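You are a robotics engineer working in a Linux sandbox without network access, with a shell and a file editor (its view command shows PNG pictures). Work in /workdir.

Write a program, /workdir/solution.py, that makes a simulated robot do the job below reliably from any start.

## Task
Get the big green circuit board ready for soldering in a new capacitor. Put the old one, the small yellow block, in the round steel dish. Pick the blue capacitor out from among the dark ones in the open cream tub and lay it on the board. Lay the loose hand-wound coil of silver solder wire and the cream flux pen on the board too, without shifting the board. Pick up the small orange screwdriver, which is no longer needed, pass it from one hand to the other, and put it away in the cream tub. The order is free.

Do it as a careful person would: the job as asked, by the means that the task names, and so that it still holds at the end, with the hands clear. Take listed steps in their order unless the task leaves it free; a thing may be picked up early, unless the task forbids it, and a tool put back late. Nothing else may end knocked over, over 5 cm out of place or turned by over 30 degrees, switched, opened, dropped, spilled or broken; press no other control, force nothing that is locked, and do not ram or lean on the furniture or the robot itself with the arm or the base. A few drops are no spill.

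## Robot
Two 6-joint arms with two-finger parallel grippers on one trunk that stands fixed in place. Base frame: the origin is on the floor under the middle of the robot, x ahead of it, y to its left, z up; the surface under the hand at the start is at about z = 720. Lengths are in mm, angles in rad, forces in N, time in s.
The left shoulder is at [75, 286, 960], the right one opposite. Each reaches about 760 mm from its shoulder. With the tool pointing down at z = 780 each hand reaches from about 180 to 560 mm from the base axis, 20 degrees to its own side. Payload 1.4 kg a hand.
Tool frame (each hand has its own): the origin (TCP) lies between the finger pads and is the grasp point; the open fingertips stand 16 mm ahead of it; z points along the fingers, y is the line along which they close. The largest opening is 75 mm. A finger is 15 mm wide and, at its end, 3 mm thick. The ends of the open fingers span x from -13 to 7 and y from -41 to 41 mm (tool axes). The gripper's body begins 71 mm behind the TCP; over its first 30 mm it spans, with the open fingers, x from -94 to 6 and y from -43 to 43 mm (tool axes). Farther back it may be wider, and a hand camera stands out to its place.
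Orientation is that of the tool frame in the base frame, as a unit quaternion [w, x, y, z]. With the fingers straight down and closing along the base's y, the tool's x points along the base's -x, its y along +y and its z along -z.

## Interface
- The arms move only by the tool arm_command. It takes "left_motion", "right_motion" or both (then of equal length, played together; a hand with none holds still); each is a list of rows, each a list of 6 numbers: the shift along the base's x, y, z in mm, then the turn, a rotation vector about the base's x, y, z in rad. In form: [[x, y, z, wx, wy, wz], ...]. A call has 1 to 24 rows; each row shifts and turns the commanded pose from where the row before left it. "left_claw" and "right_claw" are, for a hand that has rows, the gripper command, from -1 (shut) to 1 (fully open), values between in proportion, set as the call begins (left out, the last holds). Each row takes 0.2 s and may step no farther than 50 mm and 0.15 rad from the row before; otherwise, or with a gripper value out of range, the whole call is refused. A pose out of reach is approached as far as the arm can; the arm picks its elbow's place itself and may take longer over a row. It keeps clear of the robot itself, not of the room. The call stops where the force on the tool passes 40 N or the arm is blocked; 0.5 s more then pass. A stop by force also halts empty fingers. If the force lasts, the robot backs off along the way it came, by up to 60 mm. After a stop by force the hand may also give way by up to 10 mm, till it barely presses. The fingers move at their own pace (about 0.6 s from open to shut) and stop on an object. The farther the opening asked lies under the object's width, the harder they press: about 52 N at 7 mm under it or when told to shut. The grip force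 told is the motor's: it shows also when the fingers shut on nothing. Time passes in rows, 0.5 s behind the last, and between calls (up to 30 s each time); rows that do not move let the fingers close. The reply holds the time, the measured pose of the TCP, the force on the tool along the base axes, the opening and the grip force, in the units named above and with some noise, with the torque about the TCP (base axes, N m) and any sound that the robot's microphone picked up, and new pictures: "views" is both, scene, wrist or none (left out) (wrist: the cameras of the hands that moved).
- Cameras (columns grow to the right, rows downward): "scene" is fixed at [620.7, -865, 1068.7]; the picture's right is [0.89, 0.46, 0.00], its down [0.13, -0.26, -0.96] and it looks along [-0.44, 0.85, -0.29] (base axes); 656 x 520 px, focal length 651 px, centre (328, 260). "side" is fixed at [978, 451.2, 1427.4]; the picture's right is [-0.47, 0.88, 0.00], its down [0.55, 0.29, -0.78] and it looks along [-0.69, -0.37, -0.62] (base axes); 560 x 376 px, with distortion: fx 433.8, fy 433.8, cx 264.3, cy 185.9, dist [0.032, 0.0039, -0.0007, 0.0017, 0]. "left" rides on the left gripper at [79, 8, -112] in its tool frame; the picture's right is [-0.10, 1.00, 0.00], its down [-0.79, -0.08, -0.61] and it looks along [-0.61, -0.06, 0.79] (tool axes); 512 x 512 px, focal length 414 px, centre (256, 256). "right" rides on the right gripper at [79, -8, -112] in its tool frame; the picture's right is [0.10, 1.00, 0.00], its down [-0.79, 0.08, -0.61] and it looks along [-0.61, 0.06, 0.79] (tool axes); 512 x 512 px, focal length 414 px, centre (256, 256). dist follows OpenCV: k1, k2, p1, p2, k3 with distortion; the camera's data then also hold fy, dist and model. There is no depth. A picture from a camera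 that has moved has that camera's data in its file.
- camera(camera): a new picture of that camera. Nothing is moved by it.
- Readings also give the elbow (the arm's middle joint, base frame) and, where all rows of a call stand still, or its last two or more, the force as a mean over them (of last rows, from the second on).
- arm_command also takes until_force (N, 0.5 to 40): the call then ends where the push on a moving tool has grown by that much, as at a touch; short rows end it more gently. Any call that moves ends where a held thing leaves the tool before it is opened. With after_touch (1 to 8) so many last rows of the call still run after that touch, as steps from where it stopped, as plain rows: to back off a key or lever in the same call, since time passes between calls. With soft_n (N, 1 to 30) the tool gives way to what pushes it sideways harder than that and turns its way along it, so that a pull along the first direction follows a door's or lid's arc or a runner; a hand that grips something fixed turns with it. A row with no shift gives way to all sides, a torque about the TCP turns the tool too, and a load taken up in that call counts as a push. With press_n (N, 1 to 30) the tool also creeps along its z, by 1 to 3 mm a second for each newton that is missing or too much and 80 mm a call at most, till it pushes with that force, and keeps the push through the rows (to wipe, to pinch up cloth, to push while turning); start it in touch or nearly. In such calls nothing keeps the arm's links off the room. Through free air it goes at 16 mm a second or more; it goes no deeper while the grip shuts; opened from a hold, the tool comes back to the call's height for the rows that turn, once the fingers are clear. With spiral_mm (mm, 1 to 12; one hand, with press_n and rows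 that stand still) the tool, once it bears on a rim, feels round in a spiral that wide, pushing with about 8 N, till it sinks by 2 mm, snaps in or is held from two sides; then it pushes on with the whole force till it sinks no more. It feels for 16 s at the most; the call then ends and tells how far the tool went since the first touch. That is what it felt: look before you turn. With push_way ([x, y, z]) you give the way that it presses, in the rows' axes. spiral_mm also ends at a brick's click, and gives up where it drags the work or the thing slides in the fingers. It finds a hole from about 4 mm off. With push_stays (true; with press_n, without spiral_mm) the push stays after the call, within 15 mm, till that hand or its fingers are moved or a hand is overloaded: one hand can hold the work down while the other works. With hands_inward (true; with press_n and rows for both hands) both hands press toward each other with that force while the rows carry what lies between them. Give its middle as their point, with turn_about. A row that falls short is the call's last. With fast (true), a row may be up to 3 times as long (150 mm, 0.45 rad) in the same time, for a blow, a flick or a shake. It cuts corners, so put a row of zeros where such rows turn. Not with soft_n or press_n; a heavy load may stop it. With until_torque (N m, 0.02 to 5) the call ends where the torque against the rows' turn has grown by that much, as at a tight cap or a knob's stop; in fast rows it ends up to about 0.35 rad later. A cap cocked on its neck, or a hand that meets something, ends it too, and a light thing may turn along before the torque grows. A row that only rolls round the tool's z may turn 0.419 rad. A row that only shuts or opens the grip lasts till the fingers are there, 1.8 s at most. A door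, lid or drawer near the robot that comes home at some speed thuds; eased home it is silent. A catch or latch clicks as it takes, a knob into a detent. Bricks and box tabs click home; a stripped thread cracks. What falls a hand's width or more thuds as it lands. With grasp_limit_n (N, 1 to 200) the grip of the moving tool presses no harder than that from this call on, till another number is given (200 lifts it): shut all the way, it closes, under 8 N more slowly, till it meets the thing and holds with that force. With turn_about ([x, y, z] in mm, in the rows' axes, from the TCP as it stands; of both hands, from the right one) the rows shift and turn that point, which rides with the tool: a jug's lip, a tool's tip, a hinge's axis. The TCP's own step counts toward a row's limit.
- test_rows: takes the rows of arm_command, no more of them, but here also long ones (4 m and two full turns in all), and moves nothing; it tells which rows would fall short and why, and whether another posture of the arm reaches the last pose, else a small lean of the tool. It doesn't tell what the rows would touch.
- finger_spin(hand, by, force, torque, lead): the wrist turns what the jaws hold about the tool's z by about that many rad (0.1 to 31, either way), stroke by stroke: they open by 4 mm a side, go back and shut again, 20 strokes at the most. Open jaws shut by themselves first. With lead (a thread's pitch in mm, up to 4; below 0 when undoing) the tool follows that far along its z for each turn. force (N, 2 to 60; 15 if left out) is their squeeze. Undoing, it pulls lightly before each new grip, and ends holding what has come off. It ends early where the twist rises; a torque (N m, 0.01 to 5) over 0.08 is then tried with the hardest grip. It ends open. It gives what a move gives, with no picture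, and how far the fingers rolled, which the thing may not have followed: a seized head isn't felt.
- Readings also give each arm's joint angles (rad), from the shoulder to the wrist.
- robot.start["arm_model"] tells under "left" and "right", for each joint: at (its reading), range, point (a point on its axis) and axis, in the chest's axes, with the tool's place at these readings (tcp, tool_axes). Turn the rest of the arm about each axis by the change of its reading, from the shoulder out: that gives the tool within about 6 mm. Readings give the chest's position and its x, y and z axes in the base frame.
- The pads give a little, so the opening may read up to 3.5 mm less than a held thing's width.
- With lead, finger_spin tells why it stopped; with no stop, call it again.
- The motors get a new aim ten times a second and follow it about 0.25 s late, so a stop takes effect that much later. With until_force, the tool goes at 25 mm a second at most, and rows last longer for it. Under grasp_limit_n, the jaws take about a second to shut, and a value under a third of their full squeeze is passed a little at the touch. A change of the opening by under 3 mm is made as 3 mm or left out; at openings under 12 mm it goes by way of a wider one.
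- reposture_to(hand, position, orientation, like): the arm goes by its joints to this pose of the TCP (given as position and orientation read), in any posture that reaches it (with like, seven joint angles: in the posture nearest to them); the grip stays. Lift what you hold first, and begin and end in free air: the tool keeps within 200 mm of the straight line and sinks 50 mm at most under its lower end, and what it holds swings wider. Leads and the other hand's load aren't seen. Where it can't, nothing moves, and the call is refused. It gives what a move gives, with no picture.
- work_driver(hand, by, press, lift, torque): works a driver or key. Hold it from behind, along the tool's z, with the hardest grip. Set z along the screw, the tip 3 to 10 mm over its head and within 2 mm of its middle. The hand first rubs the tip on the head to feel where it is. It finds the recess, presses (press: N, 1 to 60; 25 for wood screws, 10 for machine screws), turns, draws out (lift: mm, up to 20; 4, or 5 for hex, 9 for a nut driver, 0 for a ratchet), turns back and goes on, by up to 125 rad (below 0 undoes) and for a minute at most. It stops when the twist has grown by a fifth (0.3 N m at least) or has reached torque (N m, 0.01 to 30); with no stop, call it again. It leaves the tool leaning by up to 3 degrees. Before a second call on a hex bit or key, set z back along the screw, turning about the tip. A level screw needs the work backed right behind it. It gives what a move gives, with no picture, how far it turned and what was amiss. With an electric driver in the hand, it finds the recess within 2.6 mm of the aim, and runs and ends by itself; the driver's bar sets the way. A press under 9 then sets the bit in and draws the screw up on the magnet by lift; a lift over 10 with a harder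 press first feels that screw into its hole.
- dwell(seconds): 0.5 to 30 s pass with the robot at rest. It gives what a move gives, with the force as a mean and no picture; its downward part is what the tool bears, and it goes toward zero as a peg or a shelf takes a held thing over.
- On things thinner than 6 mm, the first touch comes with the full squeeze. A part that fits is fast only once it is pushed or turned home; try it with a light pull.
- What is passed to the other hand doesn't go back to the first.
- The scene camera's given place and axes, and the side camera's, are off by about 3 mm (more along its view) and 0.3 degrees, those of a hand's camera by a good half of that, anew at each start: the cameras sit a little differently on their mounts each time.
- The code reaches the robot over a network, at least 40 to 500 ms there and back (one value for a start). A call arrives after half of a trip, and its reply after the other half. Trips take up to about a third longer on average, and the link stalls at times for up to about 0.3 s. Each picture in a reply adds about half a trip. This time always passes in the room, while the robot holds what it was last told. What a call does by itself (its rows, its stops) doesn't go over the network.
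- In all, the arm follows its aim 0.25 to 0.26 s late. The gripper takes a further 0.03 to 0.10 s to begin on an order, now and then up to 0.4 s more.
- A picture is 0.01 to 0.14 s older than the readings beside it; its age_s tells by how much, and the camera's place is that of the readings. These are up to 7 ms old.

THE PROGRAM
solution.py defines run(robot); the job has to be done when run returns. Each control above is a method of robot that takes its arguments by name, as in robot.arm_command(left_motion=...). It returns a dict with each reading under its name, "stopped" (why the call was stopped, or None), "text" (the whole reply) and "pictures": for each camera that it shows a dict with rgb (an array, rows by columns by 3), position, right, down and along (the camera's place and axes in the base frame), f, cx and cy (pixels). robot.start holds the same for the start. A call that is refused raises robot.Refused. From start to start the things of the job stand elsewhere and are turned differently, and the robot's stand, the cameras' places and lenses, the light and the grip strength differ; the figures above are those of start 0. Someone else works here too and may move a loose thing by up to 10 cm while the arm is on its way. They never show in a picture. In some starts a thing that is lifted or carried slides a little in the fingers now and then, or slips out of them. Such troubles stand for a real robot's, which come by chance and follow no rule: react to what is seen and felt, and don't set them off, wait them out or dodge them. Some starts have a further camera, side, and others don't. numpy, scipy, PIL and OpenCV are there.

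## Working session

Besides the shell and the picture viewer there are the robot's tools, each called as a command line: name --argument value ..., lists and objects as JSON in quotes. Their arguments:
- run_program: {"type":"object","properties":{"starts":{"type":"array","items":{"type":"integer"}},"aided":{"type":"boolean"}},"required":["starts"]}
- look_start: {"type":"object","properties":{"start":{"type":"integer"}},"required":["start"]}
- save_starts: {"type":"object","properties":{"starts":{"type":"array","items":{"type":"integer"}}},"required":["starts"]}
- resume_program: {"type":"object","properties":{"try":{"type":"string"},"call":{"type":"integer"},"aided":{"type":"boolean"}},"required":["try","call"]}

Start 0 reads:
time_s: 0.0
left_position: [264.1, 64.9, 981.2]
left_orientation: [-0.001, 0.002, 1.0, -0.006]
left_wrist_force: [0.2, 0.9, 0.5]
left_wrist_torque: [-0.02, 0.03, 0.0]
left_gripper_width: 74.9
left_finger_force: 0.0
left_joint angles: [0.754, 0.26, 0.0, 1.525, 1.349, 1.56, 0.75]
left_elbow: [124.0, 239.9, 1215.2]
right_position: [318.6, -233.0, 980.8]
right_orientation: [-0.003, 0.001, 1.0, -0.003]
right_wrist_force: [-0.2, -0.5, 0.2]
right_wrist_torque: [-0.03, 0.01, 0.0]
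right_gripper_width: 74.9
right_finger_force: 0.0
right_joint angles: [0.22, 0.148, 0.0, 1.663, 1.335, 1.574, 0.222]
right_elbow: [118.0, -287.1, 1220.9]
chest position: [-0.0, -0.1, 959.9]
chest axes: [[1.0, -0.0002, 0.0], [0.0002, 1.0, 0.0], [0.0, 0.0, 1.0]]
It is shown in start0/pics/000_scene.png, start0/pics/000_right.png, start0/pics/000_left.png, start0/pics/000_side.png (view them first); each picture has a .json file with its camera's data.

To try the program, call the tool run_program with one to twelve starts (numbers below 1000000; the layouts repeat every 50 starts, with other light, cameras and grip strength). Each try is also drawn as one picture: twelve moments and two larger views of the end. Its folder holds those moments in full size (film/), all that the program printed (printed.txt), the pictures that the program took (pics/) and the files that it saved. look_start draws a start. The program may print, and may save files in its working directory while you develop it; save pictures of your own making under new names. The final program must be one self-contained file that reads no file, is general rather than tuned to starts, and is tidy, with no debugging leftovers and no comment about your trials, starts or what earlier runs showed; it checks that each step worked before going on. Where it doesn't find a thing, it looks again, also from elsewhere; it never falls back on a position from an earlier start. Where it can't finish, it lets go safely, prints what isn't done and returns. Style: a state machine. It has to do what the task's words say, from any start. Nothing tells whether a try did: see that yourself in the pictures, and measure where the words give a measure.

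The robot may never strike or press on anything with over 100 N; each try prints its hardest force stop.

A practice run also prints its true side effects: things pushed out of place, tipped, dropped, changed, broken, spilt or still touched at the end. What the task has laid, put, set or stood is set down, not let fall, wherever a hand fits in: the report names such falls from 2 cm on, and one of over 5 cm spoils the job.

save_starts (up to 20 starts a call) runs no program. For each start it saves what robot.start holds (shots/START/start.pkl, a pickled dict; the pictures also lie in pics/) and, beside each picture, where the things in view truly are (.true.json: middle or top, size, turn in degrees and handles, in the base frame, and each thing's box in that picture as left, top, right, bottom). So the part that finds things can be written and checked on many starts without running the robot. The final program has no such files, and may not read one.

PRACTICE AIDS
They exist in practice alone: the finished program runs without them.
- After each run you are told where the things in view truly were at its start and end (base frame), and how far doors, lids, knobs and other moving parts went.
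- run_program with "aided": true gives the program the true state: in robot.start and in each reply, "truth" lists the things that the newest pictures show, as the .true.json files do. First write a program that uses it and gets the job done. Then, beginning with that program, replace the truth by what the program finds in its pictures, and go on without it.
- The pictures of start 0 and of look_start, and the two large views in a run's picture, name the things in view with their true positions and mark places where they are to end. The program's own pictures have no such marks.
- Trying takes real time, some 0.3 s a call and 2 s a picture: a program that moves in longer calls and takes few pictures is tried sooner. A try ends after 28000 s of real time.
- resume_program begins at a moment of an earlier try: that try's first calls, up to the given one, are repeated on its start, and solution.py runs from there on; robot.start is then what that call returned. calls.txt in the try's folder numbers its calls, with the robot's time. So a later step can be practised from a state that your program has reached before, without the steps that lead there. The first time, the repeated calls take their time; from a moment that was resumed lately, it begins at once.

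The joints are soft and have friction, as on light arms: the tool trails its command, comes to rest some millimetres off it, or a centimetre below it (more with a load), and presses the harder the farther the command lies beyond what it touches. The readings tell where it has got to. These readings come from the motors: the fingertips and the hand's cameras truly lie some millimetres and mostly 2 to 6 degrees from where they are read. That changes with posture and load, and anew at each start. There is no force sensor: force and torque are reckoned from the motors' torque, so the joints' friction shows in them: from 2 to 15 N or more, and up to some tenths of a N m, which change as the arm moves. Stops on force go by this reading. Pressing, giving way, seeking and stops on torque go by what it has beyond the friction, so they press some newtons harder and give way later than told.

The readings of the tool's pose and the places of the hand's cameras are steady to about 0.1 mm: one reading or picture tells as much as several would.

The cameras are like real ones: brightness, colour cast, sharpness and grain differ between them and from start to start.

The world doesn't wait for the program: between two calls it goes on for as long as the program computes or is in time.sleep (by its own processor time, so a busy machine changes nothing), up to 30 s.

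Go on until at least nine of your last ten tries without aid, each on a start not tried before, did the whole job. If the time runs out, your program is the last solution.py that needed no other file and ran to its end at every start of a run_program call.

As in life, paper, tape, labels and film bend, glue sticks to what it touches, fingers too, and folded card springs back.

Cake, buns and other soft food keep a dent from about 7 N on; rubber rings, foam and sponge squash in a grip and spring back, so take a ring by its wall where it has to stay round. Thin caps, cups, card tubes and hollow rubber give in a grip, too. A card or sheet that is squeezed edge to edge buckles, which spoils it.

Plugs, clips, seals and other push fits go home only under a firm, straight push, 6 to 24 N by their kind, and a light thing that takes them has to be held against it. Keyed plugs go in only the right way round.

```bash
cd /workdir; ls -laR . | head -50; for f in start0/pics/*.json; do echo $f; cat $f; echo; done; nproc; free -g; python3 -c "import cv2, scipy, numpy; print(cv2.__version__, scipy.__version__, numpy.__version__)"; pip list 2>/dev/null
```

```text
.:
total 16
drwxr-xr-x  4 agent agent 4096 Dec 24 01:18 .
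drwxr-xr-x 22 root  root  4096 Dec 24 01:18 ..
drwxr-xr-x  2 agent agent 4096 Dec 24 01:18 pics
drwxr-xr-x  3 agent agent 4096 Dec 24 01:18 start0

./pics:
total 8
drwxr-xr-x 2 agent agent 4096 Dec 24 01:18 .
drwxr-xr-x 4 agent agent 4096 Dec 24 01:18 ..

./start0:
total 12
drwxr-xr-x 3 agent agent 4096 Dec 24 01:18 .
drwxr-xr-x 4 agent agent 4096 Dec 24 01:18 ..
drwxr-xr-x 2 agent agent 4096 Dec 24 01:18 pics

./start0/pics:
total 1540
drwxr-xr-x 2 agent agent   4096 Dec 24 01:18 .
drwxr-xr-x 3 agent agent   4096 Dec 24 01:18 ..
-rw-r--r-- 1 agent agent    195 Jan  1  1970 000_left.json
-rw-r--r-- 1 agent agent 346630 Jan  1  1970 000_left.png
-rw-r--r-- 1 agent agent    198 Jan  1  1970 000_right.json
-rw-r--r-- 1 agent agent 395207 Jan  1  1970 000_right.png
-rw-r--r-- 1 agent agent    194 Jan  1  1970 000_scene.json
-rw-r--r-- 1 agent agent 495611 Jan  1  1970 000_scene.png
-rw-r--r-- 1 agent agent    272 Jan  1  1970 000_side.json
-rw-r--r-- 1 agent agent 311225 Jan  1  1970 000_side.png
start0/pics/000_left.json
{"position": [185.5, 74.0, 1094.1], "right": [0.101, 0.9948, -0.0129], "down": [0.7878, -0.0721, 0.6117], "along": [0.6076, -0.0719, -0.7911], "f": 413.5, "cx": 256.0, "cy": 256.0, "age_s": 0.03}
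start0/pics/000_right.json
{"position": [240.6, -239.1, 1093.2], "right": [-0.0957, 0.9954, -0.0053], "down": [0.7901, 0.0792, 0.6078], "along": [0.6055, 0.0539, -0.7941], "f": 413.5, "cx": 256.0, "cy": 256.0, "age_s": 0.032}
start0/pics/000_scene.json
{"position": [620.7, -865.0, 1068.7], "right": [0.8905, 0.455, 0.0], "down": [0.1326, -0.2596, -0.9566], "along": [-0.4353, 0.8518, -0.2915], "f": 650.7, "cx": 328.0, "cy": 260.0, "age_s": 0.05}
start0/pics/000_side.json
{"position": [978.0, 451.2, 1427.4], "right": [-0.4692, 0.8831, 0.0], "down": [0.548, 0.2911, -0.7842], "along": [-0.6925, -0.3679, -0.6205], "f": 433.8, "cx": 264.3, "cy": 185.9, "fy": 433.8, "dist": [0.032, 0.0039, -0.0007, 0.0017, 0], "model": "radial", "age_s": 0.048}
2
               total        used        free      shared  buff/cache   available
Mem:               3           0           3           0           0           3
Swap:              0           0           0
4.12.0 1.16.1 2.3.5
```

View /workdir/start0/pics/000_scene.png

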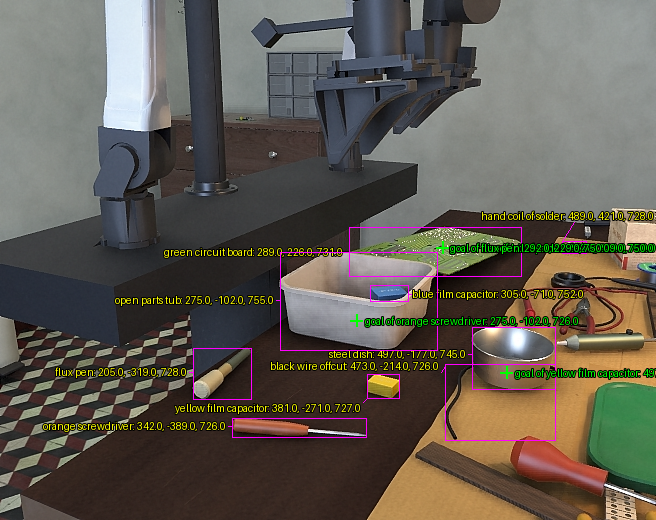

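View /workdir/start0/pics/000_right.png

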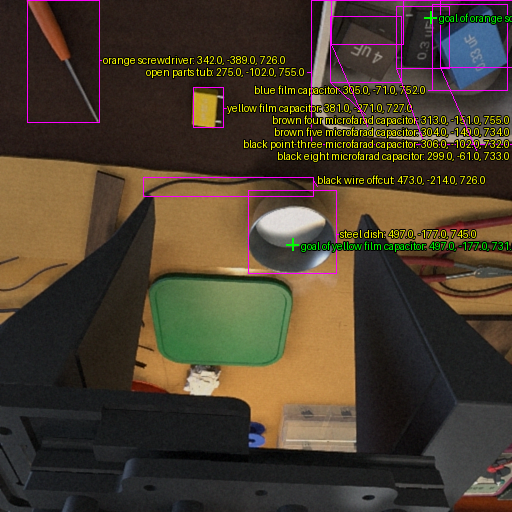

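View /workdir/start0/pics/000_left.png

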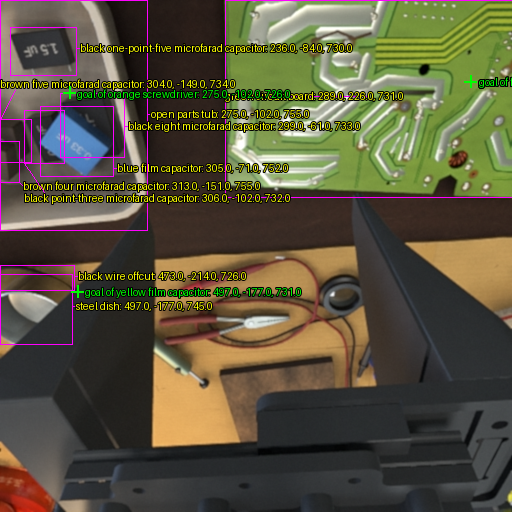

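View /workdir/start0/pics/000_side.png

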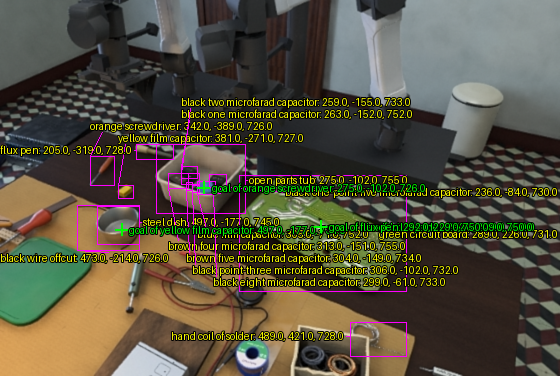

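save_starts --starts '[0,1,2,3,4,5,6,7,8,9,10,11,12,13,14,15,16,17,18,19]'

```text
shots/0: start.pkl, pics/000_scene.true.json, pics/000_right.true.json, pics/000_left.true.json, pics/000_side.true.json
shots/1: start.pkl, pics/000_scene.true.json, pics/000_right.true.json, pics/000_left.true.json, pics/000_side.true.json
shots/2: start.pkl, pics/000_scene.true.json, pics/000_right.true.json, pics/000_left.true.json, pics/000_side.true.json
shots/3: start.pkl, pics/000_scene.true.json, pics/000_right.true.json, pics/000_left.true.json, pics/000_side.true.json
shots/4: start.pkl, pics/000_scene.true.json, pics/000_right.true.json, pics/000_left.true.json, pics/000_side.true.json
shots/5: start.pkl, pics/000_scene.true.json, pics/000_right.true.json, pics/000_left.true.json, pics/000_side.true.json
shots/6: start.pkl, pics/000_scene.true.json, pics/000_right.true.json, pics/000_left.true.json, pics/000_side.true.json
shots/7: start.pkl, pics/000_scene.true.json, pics/000_right.true.json, pics/000_left.true.json, pics/000_side.true.json
shots/8: start.pkl, pics/000_scene.true.json, pics/000_right.true.json, pics/000_left.true.json, pics/000_side.true.json
shots/9: start.pkl, pics/000_scene.true.json, pics/000_right.true.json, pics/000_left.true.json, pics/000_side.true.json
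shots/10: start.pkl, pics/000_scene.true.json, pics/000_right.true.json, pics/000_left.true.json, pics/000_side.true.json
shots/11: start.pkl, pics/000_scene.true.json, pics/000_right.true.json, pics/000_left.true.json, pics/000_side.true.json
shots/12: start.pkl, pics/000_scene.true.json, pics/000_right.true.json, pics/000_left.true.json, pics/000_side.true.json
shots/13: start.pkl, pics/000_scene.true.json, pics/000_right.true.json, pics/000_left.true.json, pics/000_side.true.json
shots/14: start.pkl, pics/000_scene.true.json, pics/000_right.true.json, pics/000_left.true.json, pics/000_side.true.json
shots/15: start.pkl, pics/000_scene.true.json, pics/000_right.true.json, pics/000_left.true.json, pics/000_side.true.json
shots/16: start.pkl, pics/000_scene.true.json, pics/000_right.true.json, pics/000_left.true.json, pics/000_side.true.json
shots/17: start.pkl, pics/000_scene.true.json, pics/000_right.true.json, pics/000_left.true.json, pics/000_side.true.json
shots/18: start.pkl, pics/000_scene.true.json, pics/000_right.true.json, pics/000_left.true.json, pics/000_side.true.json
shots/19: start.pkl, pics/000_scene.true.json, pics/000_right.true.json, pics/000_left.true.json, pics/000_side.true.json
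```

```bash
cd /workdir; ls -R shots/0 shots/1; python3 -c "
import pickle, json
s=pickle.load(open('shots/0/start.pkl','rb'))
for k,v in s.items():
    if k=='pictures':
        for c,p in v.items():
            print(c,{a:(b if a!='rgb' else b.shape) for a,b in p.items()})
    else: print(k,v)
"; for c in scene side right; do echo $c; cat shots/0/pics/000_$c.true.json; echo; done
```

```text
shots/0:
pics
start.pkl

shots/0/pics:
000_left.json
000_left.png
000_left.true.json
000_right.json
000_right.png
000_right.true.json
000_scene.json
000_scene.png
000_scene.true.json
000_side.json
000_side.png
000_side.true.json

shots/1:
pics
start.pkl

shots/1/pics:
000_left.json
000_left.png
000_left.true.json
000_right.json
000_right.png
000_right.true.json
000_scene.json
000_scene.png
000_scene.true.json
000_side.json
000_side.png
000_side.true.json
stopped None
text time_s: 0.0
left_position: [264.1, 64.9, 981.2]
left_orientation: [-0.001, 0.002, 1.0, -0.006]
left_wrist_force: [0.2, 0.9, 0.5]
left_wrist_torque: [-0.02, 0.03, 0.0]
left_gripper_width: 74.9
left_finger_force: 0.0
left_joint angles: [0.754, 0.26, 0.0, 1.525, 1.349, 1.56, 0.75]
left_elbow: [124.0, 239.9, 1215.2]
right_position: [318.6, -233.0, 980.8]
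right_orientation: [-0.003, 0.001, 1.0, -0.003]
right_wrist_force: [-0.2, -0.5, 0.2]
right_wrist_torque: [-0.03, 0.01, 0.0]
right_gripper_width: 74.9
right_finger_force: 0.0
right_joint angles: [0.22, 0.148, 0.0, 1.663, 1.335, 1.574, 0.222]
right_elbow: [118.0, -287.1, 1220.9]
chest position: [-0.0, -0.1, 959.9]
chest axes: [[1.0, -0.0002, 0.0], [0.0002, 1.0, 0.0], [0.0, 0.0, 1.0]]
time_s 0.0
left_position [264.1, 64.9, 981.2]
left_orientation [-0.001, 0.002, 1.0, -0.006]
left_wrist_force [0.2, 0.9, 0.5]
left_wrist_torque [-0.02, 0.03, 0.0]
left_gripper_width 74.9
left_finger_force 0.0
left_joint angles [0.754, 0.26, 0.0, 1.525, 1.349, 1.56, 0.75]
left_elbow [124.0, 239.9, 1215.2]
right_position [318.6, -233.0, 980.8]
right_orientation [-0.003, 0.001, 1.0, -0.003]
right_wrist_force [-0.2, -0.5, 0.2]
right_wrist_torque [-0.03, 0.01, 0.0]
right_gripper_width 74.9
right_finger_force 0.0
right_joint angles [0.22, 0.148, 0.0, 1.663, 1.335, 1.574, 0.222]
right_elbow [118.0, -287.1, 1220.9]
chest position [-0.0, -0.1, 959.9]
chest axes [[1.0, -0.0002, 0.0], [0.0002, 1.0, 0.0], [0.0, 0.0, 1.0]]
scene {'position': array([ 620.7, -865. , 1068.7]), 'right': array([0.8905, 0.455 , 0.    ]), 'down': array([ 0.1326, -0.2596, -0.9566]), 'along': array([-0.4353,  0.8518, -0.2915]), 'f': 650.7, 'cx': 328.0, 'cy': 260.0, 'age_s': 0.05, 'rgb': (520, 656, 3)}
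right {'position': array([ 240.6, -239.1, 1093.2]), 'right': array([-0.0957,  0.9954, -0.0053]), 'down': array([0.7901, 0.0792, 0.6078]), 'along': array([ 0.6055,  0.0539, -0.7941]), 'f': 413.5, 'cx': 256.0, 'cy': 256.0, 'age_s': 0.032, 'rgb': (512, 512, 3)}
left {'position': array([ 185.5,   74. , 1094.1]), 'right': array([ 0.101 ,  0.9948, -0.0129]), 'down': array([ 0.7878, -0.0721,  0.6117]), 'along': array([ 0.6076, -0.0719, -0.7911]), 'f': 413.5, 'cx': 256.0, 'cy': 256.0, 'age_s': 0.03, 'rgb': (512, 512, 3)}
side {'position': array([ 978. ,  451.2, 1427.4]), 'right': array([-0.4692,  0.8831,  0.    ]), 'down': array([ 0.548 ,  0.2911, -0.7842]), 'along': array([-0.6925, -0.3679, -0.6205]), 'f': 433.8, 'cx': 264.3, 'cy': 185.9, 'fy': 433.8, 'dist': array([ 0.032 ,  0.0039, -0.0007,  0.0017,  0.    ]), 'model': 'radial', 'age_s': 0.048, 'rgb': (376, 560, 3)}
arm_model {'left': {'at': [0.75381, 0.26058, 0.0, 1.52489, 1.34914, 1.56032, 0.75014], 'range': [[-2.58309, 3.01942], [-1.53589, 2.05949], [0.0, 0.0], [0.03491, 3.05433], [-1.53589, 1.53589], [0.03491, 3.10669], [-2.05949, 2.05949]], 'point': [[60.0, 300.0, -40.9], [74.6, 286.3, 0.0], [74.6, 286.3, 0.0], [124.2, 239.8, 255.1], [308.0, 67.2, 261.5], [337.2, 39.8, 187.8], [308.3, 66.4, 152.2]], 'axis': [[0.0, 0.0, -1.0], [0.6844, 0.7291, 0.0], [0.0, 0.0, 0.0], [0.6844, 0.7291, 0.0], [0.6844, 0.7291, 0.0], [0.7291, -0.6844, 0.0071], [0.002, 0.0125, 0.9999]], 'slides': [False, False, False, False, False, False, False], 'tcp': [264.1, 64.9, 21.3], 'tool_axes': [[-1.0, 0.0037, 0.002], [0.0037, 0.9999, -0.0125], [-0.002, -0.0125, -0.9999]]}, 'right': {'at': [0.22044, 0.14905, 0.0, 1.66278, 1.33605, 1.57481, 0.22253], 'range': [[-2.58309, 3.01942], [-1.53589, 2.05949], [0.0, 0.0], [0.03491, 3.05433], [-1.53589, 1.53589],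 [0.03491, 3.10669], [-2.05949, 2.05949]], 'point': [[60.0, -300.0, -40.9], [79.5, -295.6, 0.0], [79.5, -295.6, 0.0], [117.8, -287.0, 261.1], [363.9, -231.9, 260.9], [402.0, -223.3, 186.6], [363.3, -232.2, 151.6]], 'axis': [[0.0, 0.0, 1.0], [-0.2187, 0.9758, 0.0], [0.0, 0.0, 0.0], [-0.2187, 0.9758, 0.0], [-0.2187, 0.9758, 0.0], [-0.9758, -0.2187, 0.0062], [-0.0051, -0.0053, -1.0]], 'slides': [False, False, False, False, False, False, False], 'tcp': [318.6, -232.8, 20.8], 'tool_axes': [[-1.0, 0.002, 0.0051], [0.002, 1.0, -0.0053], [-0.0051, -0.0053, -1.0]]}}
scene
{"time_s": 0.0, "things": [{"name": "yellow film capacitor", "centre": [381.0, -271.0, 727.0], "size": [30.0, 20.0, 14.0], "yaw": -3.0, "tilt": 0, "foot_top_z": [720.0, 734.0], "box": [367, 374, 399, 398]}, {"name": "steel dish", "centre": [497.0, -177.0, 745.0], "size": [90.0, 88.0, 40.0], "yaw": 11.0, "tilt": 1, "foot_top_z": [724.0, 766.0], "box": [472, 327, 555, 389]}, {"name": "blue film capacitor", "centre": [305.0, -71.0, 752.0], "size": [44.0, 36.0, 18.0], "yaw": -138.0, "tilt": 0, "foot_top_z": [743.0, 761.0], "box": [370, 285, 408, 301]}, {"name": "green circuit board", "centre": [289.0, 226.0, 731.0], "size": [180.0, 350.0, 32.0], "yaw": 172.0, "tilt": 5, "foot_top_z": [698.0, 763.0], "box": [349, 227, 521, 276]}, {"name": "hand coil of solder", "centre": [489.0, 421.0, 728.0], "size": [101.0, 44.0, 8.0], "yaw": 95.0, "tilt": 0, "foot_top_z": [724.0, 732.0], "box": [562, 241, 586, 253]}, {"name": "flux pen", "centre": [205.0, -319.0, 728.0], "size": [115.0, 20.0, 21.0], "yaw": 99.0, "tilt": 3, "foot_top_z": [715.0, 741.0], "box": [193, 348, 251, 399]}, {"name": "orange screwdriver", "centre": [342.0, -389.0, 726.0], "size": [131.0, 12.0, 13.0], "yaw": 18.0, "tilt": 0, "foot_top_z": [720.0, 733.0], "box":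 [232, 418, 366, 437]}, {"name": "open parts tub", "centre": [275.0, -102.0, 755.0], "size": [176.0, 177.0, 70.0], "yaw": -178.0, "tilt": 0, "foot_top_z": [720.0, 789.0], "box": [280, 252, 437, 350]}, {"name": "brown four microfarad capacitor", "centre": [313.0, -151.0, 755.0], "size": [42.0, 28.0, 20.0], "yaw": -106.0, "tilt": 0, "foot_top_z": [745.0, 765.0]}, {"name": "black one microfarad capacitor", "centre": [263.0, -152.0, 752.0], "size": [34.0, 22.0, 18.0], "yaw": -96.0, "tilt": 0, "foot_top_z": [743.0, 761.0]}, {"name": "brown five microfarad capacitor", "centre": [304.0, -149.0, 734.0], "size": [44.0, 30.0, 22.0], "yaw": -98.0, "tilt": 0, "foot_top_z": [723.0, 745.0]}, {"name": "black two microfarad capacitor", "centre": [259.0, -155.0, 733.0], "size": [38.0, 26.0, 20.0], "yaw": -93.0, "tilt": 0, "foot_top_z": [723.0, 743.0]}, {"name": "black point-three microfarad capacitor", "centre": [306.0, -102.0, 732.0], "size": [40.0, 24.0, 18.0], "yaw": -176.0, "tilt": 0, "foot_top_z": [723.0, 741.0]}, {"name": "black eight microfarad capacitor", "centre": [299.0, -61.0, 733.0], "size": [50.0, 36.0, 20.0], "yaw": -178.0, "tilt": 0, "foot_top_z": [723.0, 743.0]}, {"name": "black wire offcut", "centre": [473.0, -214.0, 726.0], "corners": [[540.0, -140.0, 726.0], [484.0, -141.0, 726.0], [468.0, -313.0, 726.0], [480.0, -333.0, 726.0]], "top_z": 726.0, "box": [445, 364, 555, 440]}, {"name": "black one-point-five microfarad capacitor", "centre": [236.0, -84.0, 730.0], "size": [40.0, 26.0, 14.0], "yaw": -88.0, "tilt": 0, "foot_top_z": [723.0, 737.0]}]}
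side
{"time_s": 0.0, "things": [{"name": "yellow film capacitor", "centre": [381.0, -271.0, 727.0], "size": [30.0, 20.0, 14.0], "yaw": -3.0, "tilt": 0, "foot_top_z": [720.0, 734.0], "box": [118, 185, 133, 198]}, {"name": "steel dish", "centre": [497.0, -177.0, 745.0], "size": [90.0, 88.0, 40.0], "yaw": 11.0, "tilt": 1, "foot_top_z": [724.0, 766.0], "box": [97, 206, 139, 244]}, {"name": "blue film capacitor", "centre": [305.0, -71.0, 752.0], "size": [44.0, 36.0, 18.0], "yaw": -138.0, "tilt": 0, "foot_top_z": [743.0, 761.0], "box": [197, 181, 215, 194]}, {"name": "green circuit board", "centre": [289.0, 226.0, 731.0], "size": [180.0, 350.0, 32.0], "yaw": 172.0, "tilt": 5, "foot_top_z": [698.0, 763.0], "box": [239, 175, 406, 291]}, {"name": "hand coil of solder", "centre": [489.0, 421.0, 728.0], "size": [101.0, 44.0, 8.0], "yaw": 95.0, "tilt": 0, "foot_top_z": [724.0, 732.0], "box": [350, 322, 406, 356]}, {"name": "flux pen", "centre": [205.0, -319.0, 728.0], "size": [115.0, 20.0, 21.0], "yaw": 99.0, "tilt": 3, "foot_top_z": [715.0, 741.0], "box": [136, 144, 173, 159]}, {"name": "orange screwdriver", "centre": [342.0, -389.0, 726.0], "size": [131.0, 12.0, 13.0], "yaw": 18.0, "tilt": 0, "foot_top_z": [720.0, 733.0], "box": [90, 156, 114, 185]}, {"name": "open parts tub", "centre": [275.0, -102.0, 755.0], "size": [176.0, 177.0, 70.0], "yaw": -178.0, "tilt": 0, "foot_top_z": [720.0, 789.0], "box": [156, 144, 245, 213]}, {"name": "brown four microfarad capacitor", "centre": [313.0, -151.0, 755.0], "size": [42.0, 28.0, 20.0], "yaw": -106.0, "tilt": 0, "foot_top_z": [745.0, 765.0], "box": [168, 173, 188, 188]}, {"name": "black one microfarad capacitor", "centre": [263.0, -152.0, 752.0], "size": [34.0, 22.0, 18.0], "yaw": -96.0, "tilt": 0, "foot_top_z": [743.0, 761.0], "box": [181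, 166, 197, 178]}, {"name": "brown five microfarad capacitor", "centre": [304.0, -149.0, 734.0], "size": [44.0, 30.0, 22.0], "yaw": -98.0, "tilt": 0, "foot_top_z": [723.0, 745.0], "box": [186, 182, 192, 190]}, {"name": "black two microfarad capacitor", "centre": [259.0, -155.0, 733.0], "size": [38.0, 26.0, 20.0], "yaw": -93.0, "tilt": 0, "foot_top_z": [723.0, 743.0], "box": [181, 173, 199, 184]}, {"name": "black point-three microfarad capacitor", "centre": [306.0, -102.0, 732.0], "size": [40.0, 24.0, 18.0], "yaw": -176.0, "tilt": 0, "foot_top_z": [723.0, 741.0], "box": [192, 185, 199, 192]}, {"name": "black eight microfarad capacitor", "centre": [299.0, -61.0, 733.0], "size": [50.0, 36.0, 20.0], "yaw": -178.0, "tilt": 0, "foot_top_z": [723.0, 743.0], "box": [213, 187, 220, 193]}, {"name": "black wire offcut", "centre": [473.0, -214.0, 726.0], "corners": [[540.0, -140.0, 726.0], [484.0, -141.0, 726.0], [468.0, -313.0, 726.0], [480.0, -333.0, 726.0]], "top_z": 726.0, "box": [77, 205, 139, 250]}, {"name": "black one-point-five microfarad capacitor", "centre": [236.0, -84.0, 730.0], "size": [40.0, 26.0, 14.0], "yaw": -88.0, "tilt": 0, "foot_top_z": [723.0, 737.0], "box": [209, 174, 226, 187]}]}
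right
{"time_s": 0.0, "things": [{"name": "yellow film capacitor", "centre": [381.0, -271.0, 727.0], "size": [30.0, 20.0, 14.0], "yaw": -3.0, "tilt": 0, "foot_top_z": [720.0, 734.0], "box": [193, 87, 223, 127]}, {"name": "steel dish", "centre": [497.0, -177.0, 745.0], "size": [90.0, 88.0, 40.0], "yaw": 11.0, "tilt": 1, "foot_top_z": [724.0, 766.0], "box": [248, 190, 336, 273]}, {"name": "blue film capacitor", "centre": [305.0, -71.0, 752.0], "size": [44.0, 36.0, 18.0], "yaw": -138.0, "tilt": 0, "foot_top_z": [743.0, 761.0], "box": [432, 4, 507, 90]}, {"name": "green circuit board", "centre": [289.0, 226.0, 731.0], "size": [180.0, 350.0, 32.0], "yaw": 172.0, "tilt": 5, "foot_top_z": [698.0, 763.0]}, {"name": "hand coil of solder", "centre": [489.0, 421.0, 728.0], "size": [101.0, 44.0, 8.0], "yaw": 95.0, "tilt": 0, "foot_top_z": [724.0, 732.0]}, {"name": "flux pen", "centre": [205.0, -319.0, 728.0], "size": [115.0, 20.0, 21.0], "yaw": 99.0, "tilt": 3, "foot_top_z": [715.0, 741.0]}, {"name": "orange screwdriver", "centre": [342.0, -389.0, 726.0], "size": [131.0, 12.0, 13.0], "yaw": 18.0, "tilt": 0, "foot_top_z": [720.0, 733.0], "box": [27, 0, 99, 122]}, {"name": "open parts tub", "centre": [275.0, -102.0, 755.0], "size": [176.0, 177.0, 70.0], "yaw": -178.0, "tilt": 0, "foot_top_z": [720.0, 789.0], "box": [311, 0, 512, 144]}, {"name": "brown four microfarad capacitor", "centre": [313.0, -151.0, 755.0], "size": [42.0, 28.0, 20.0], "yaw": -106.0, "tilt": 0, "foot_top_z": [745.0, 765.0], "box": [330, 16, 401, 82]}, {"name": "black one microfarad capacitor", "centre": [263.0, -152.0, 752.0], "size": [34.0, 22.0, 18.0], "yaw": -96.0, "tilt": 0, "foot_top_z": [743.0, 761.0]}, {"name": "brown five microfarad capacitor", "centre": [304.0, -149.0, 734.0], "size": [44.0, 30.0, 22.0],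 "yaw": -98.0, "tilt": 0, "foot_top_z": [723.0, 745.0], "box": [331, 0, 403, 44]}, {"name": "black two microfarad capacitor", "centre": [259.0, -155.0, 733.0], "size": [38.0, 26.0, 20.0], "yaw": -93.0, "tilt": 0, "foot_top_z": [723.0, 743.0]}, {"name": "black point-three microfarad capacitor", "centre": [306.0, -102.0, 732.0], "size": [40.0, 24.0, 18.0], "yaw": -176.0, "tilt": 0, "foot_top_z": [723.0, 741.0], "box": [396, 6, 449, 68]}, {"name": "black eight microfarad capacitor", "centre": [299.0, -61.0, 733.0], "size": [50.0, 36.0, 20.0], "yaw": -178.0, "tilt": 0, "foot_top_z": [723.0, 743.0], "box": [440, 0, 512, 67]}, {"name": "black wire offcut", "centre": [473.0, -214.0, 726.0], "corners": [[540.0, -140.0, 726.0], [484.0, -141.0, 726.0], [468.0, -313.0, 726.0], [480.0, -333.0, 726.0]], "top_z": 726.0, "box": [143, 177, 313, 196]}, {"name": "black one-point-five microfarad capacitor", "centre": [236.0, -84.0, 730.0], "size": [40.0, 26.0, 14.0], "yaw": -88.0, "tilt": 0, "foot_top_z": [723.0, 737.0]}]}
```

save_starts --starts '[20,21,22,23,24,25,26,27,28,29,30,31,32,33,34,35]'

```text
shots/20: start.pkl, pics/000_scene.true.json, pics/000_right.true.json, pics/000_left.true.json, pics/000_side.true.json
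shots/21: start.pkl, pics/000_scene.true.json, pics/000_right.true.json, pics/000_left.true.json, pics/000_side.true.json
shots/22: start.pkl, pics/000_scene.true.json, pics/000_right.true.json, pics/000_left.true.json, pics/000_side.true.json
shots/23: start.pkl, pics/000_scene.true.json, pics/000_right.true.json, pics/000_left.true.json, pics/000_side.true.json
shots/24: start.pkl, pics/000_scene.true.json, pics/000_right.true.json, pics/000_left.true.json, pics/000_side.true.json
shots/25: start.pkl, pics/000_scene.true.json, pics/000_right.true.json, pics/000_left.true.json, pics/000_side.true.json
shots/26: start.pkl, pics/000_scene.true.json, pics/000_right.true.json, pics/000_left.true.json, pics/000_side.true.json
shots/27: start.pkl, pics/000_scene.true.json, pics/000_right.true.json, pics/000_left.true.json, pics/000_side.true.json
shots/28: start.pkl, pics/000_scene.true.json, pics/000_right.true.json, pics/000_left.true.json, pics/000_side.true.json
shots/29: start.pkl, pics/000_scene.true.json, pics/000_right.true.json, pics/000_left.true.json, pics/000_side.true.json
shots/30: start.pkl, pics/000_scene.true.json, pics/000_right.true.json, pics/000_left.true.json, pics/000_side.true.json
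shots/31: start.pkl, pics/000_scene.true.json, pics/000_right.true.json, pics/000_left.true.json, pics/000_side.true.json
shots/32: start.pkl, pics/000_scene.true.json, pics/000_right.true.json, pics/000_left.true.json, pics/000_side.true.json
shots/33: start.pkl, pics/000_scene.true.json, pics/000_right.true.json, pics/000_left.true.json, pics/000_side.true.json
shots/34: start.pkl, pics/000_scene.true.json, pics/000_right.true.json, pics/000_left.true.json, pics/000_side.true.json
shots/35: start.pkl, pics/000_scene.true.json, pics/000_right.true.json, pics/000_left.true.json, pics/000_side.true.json
```

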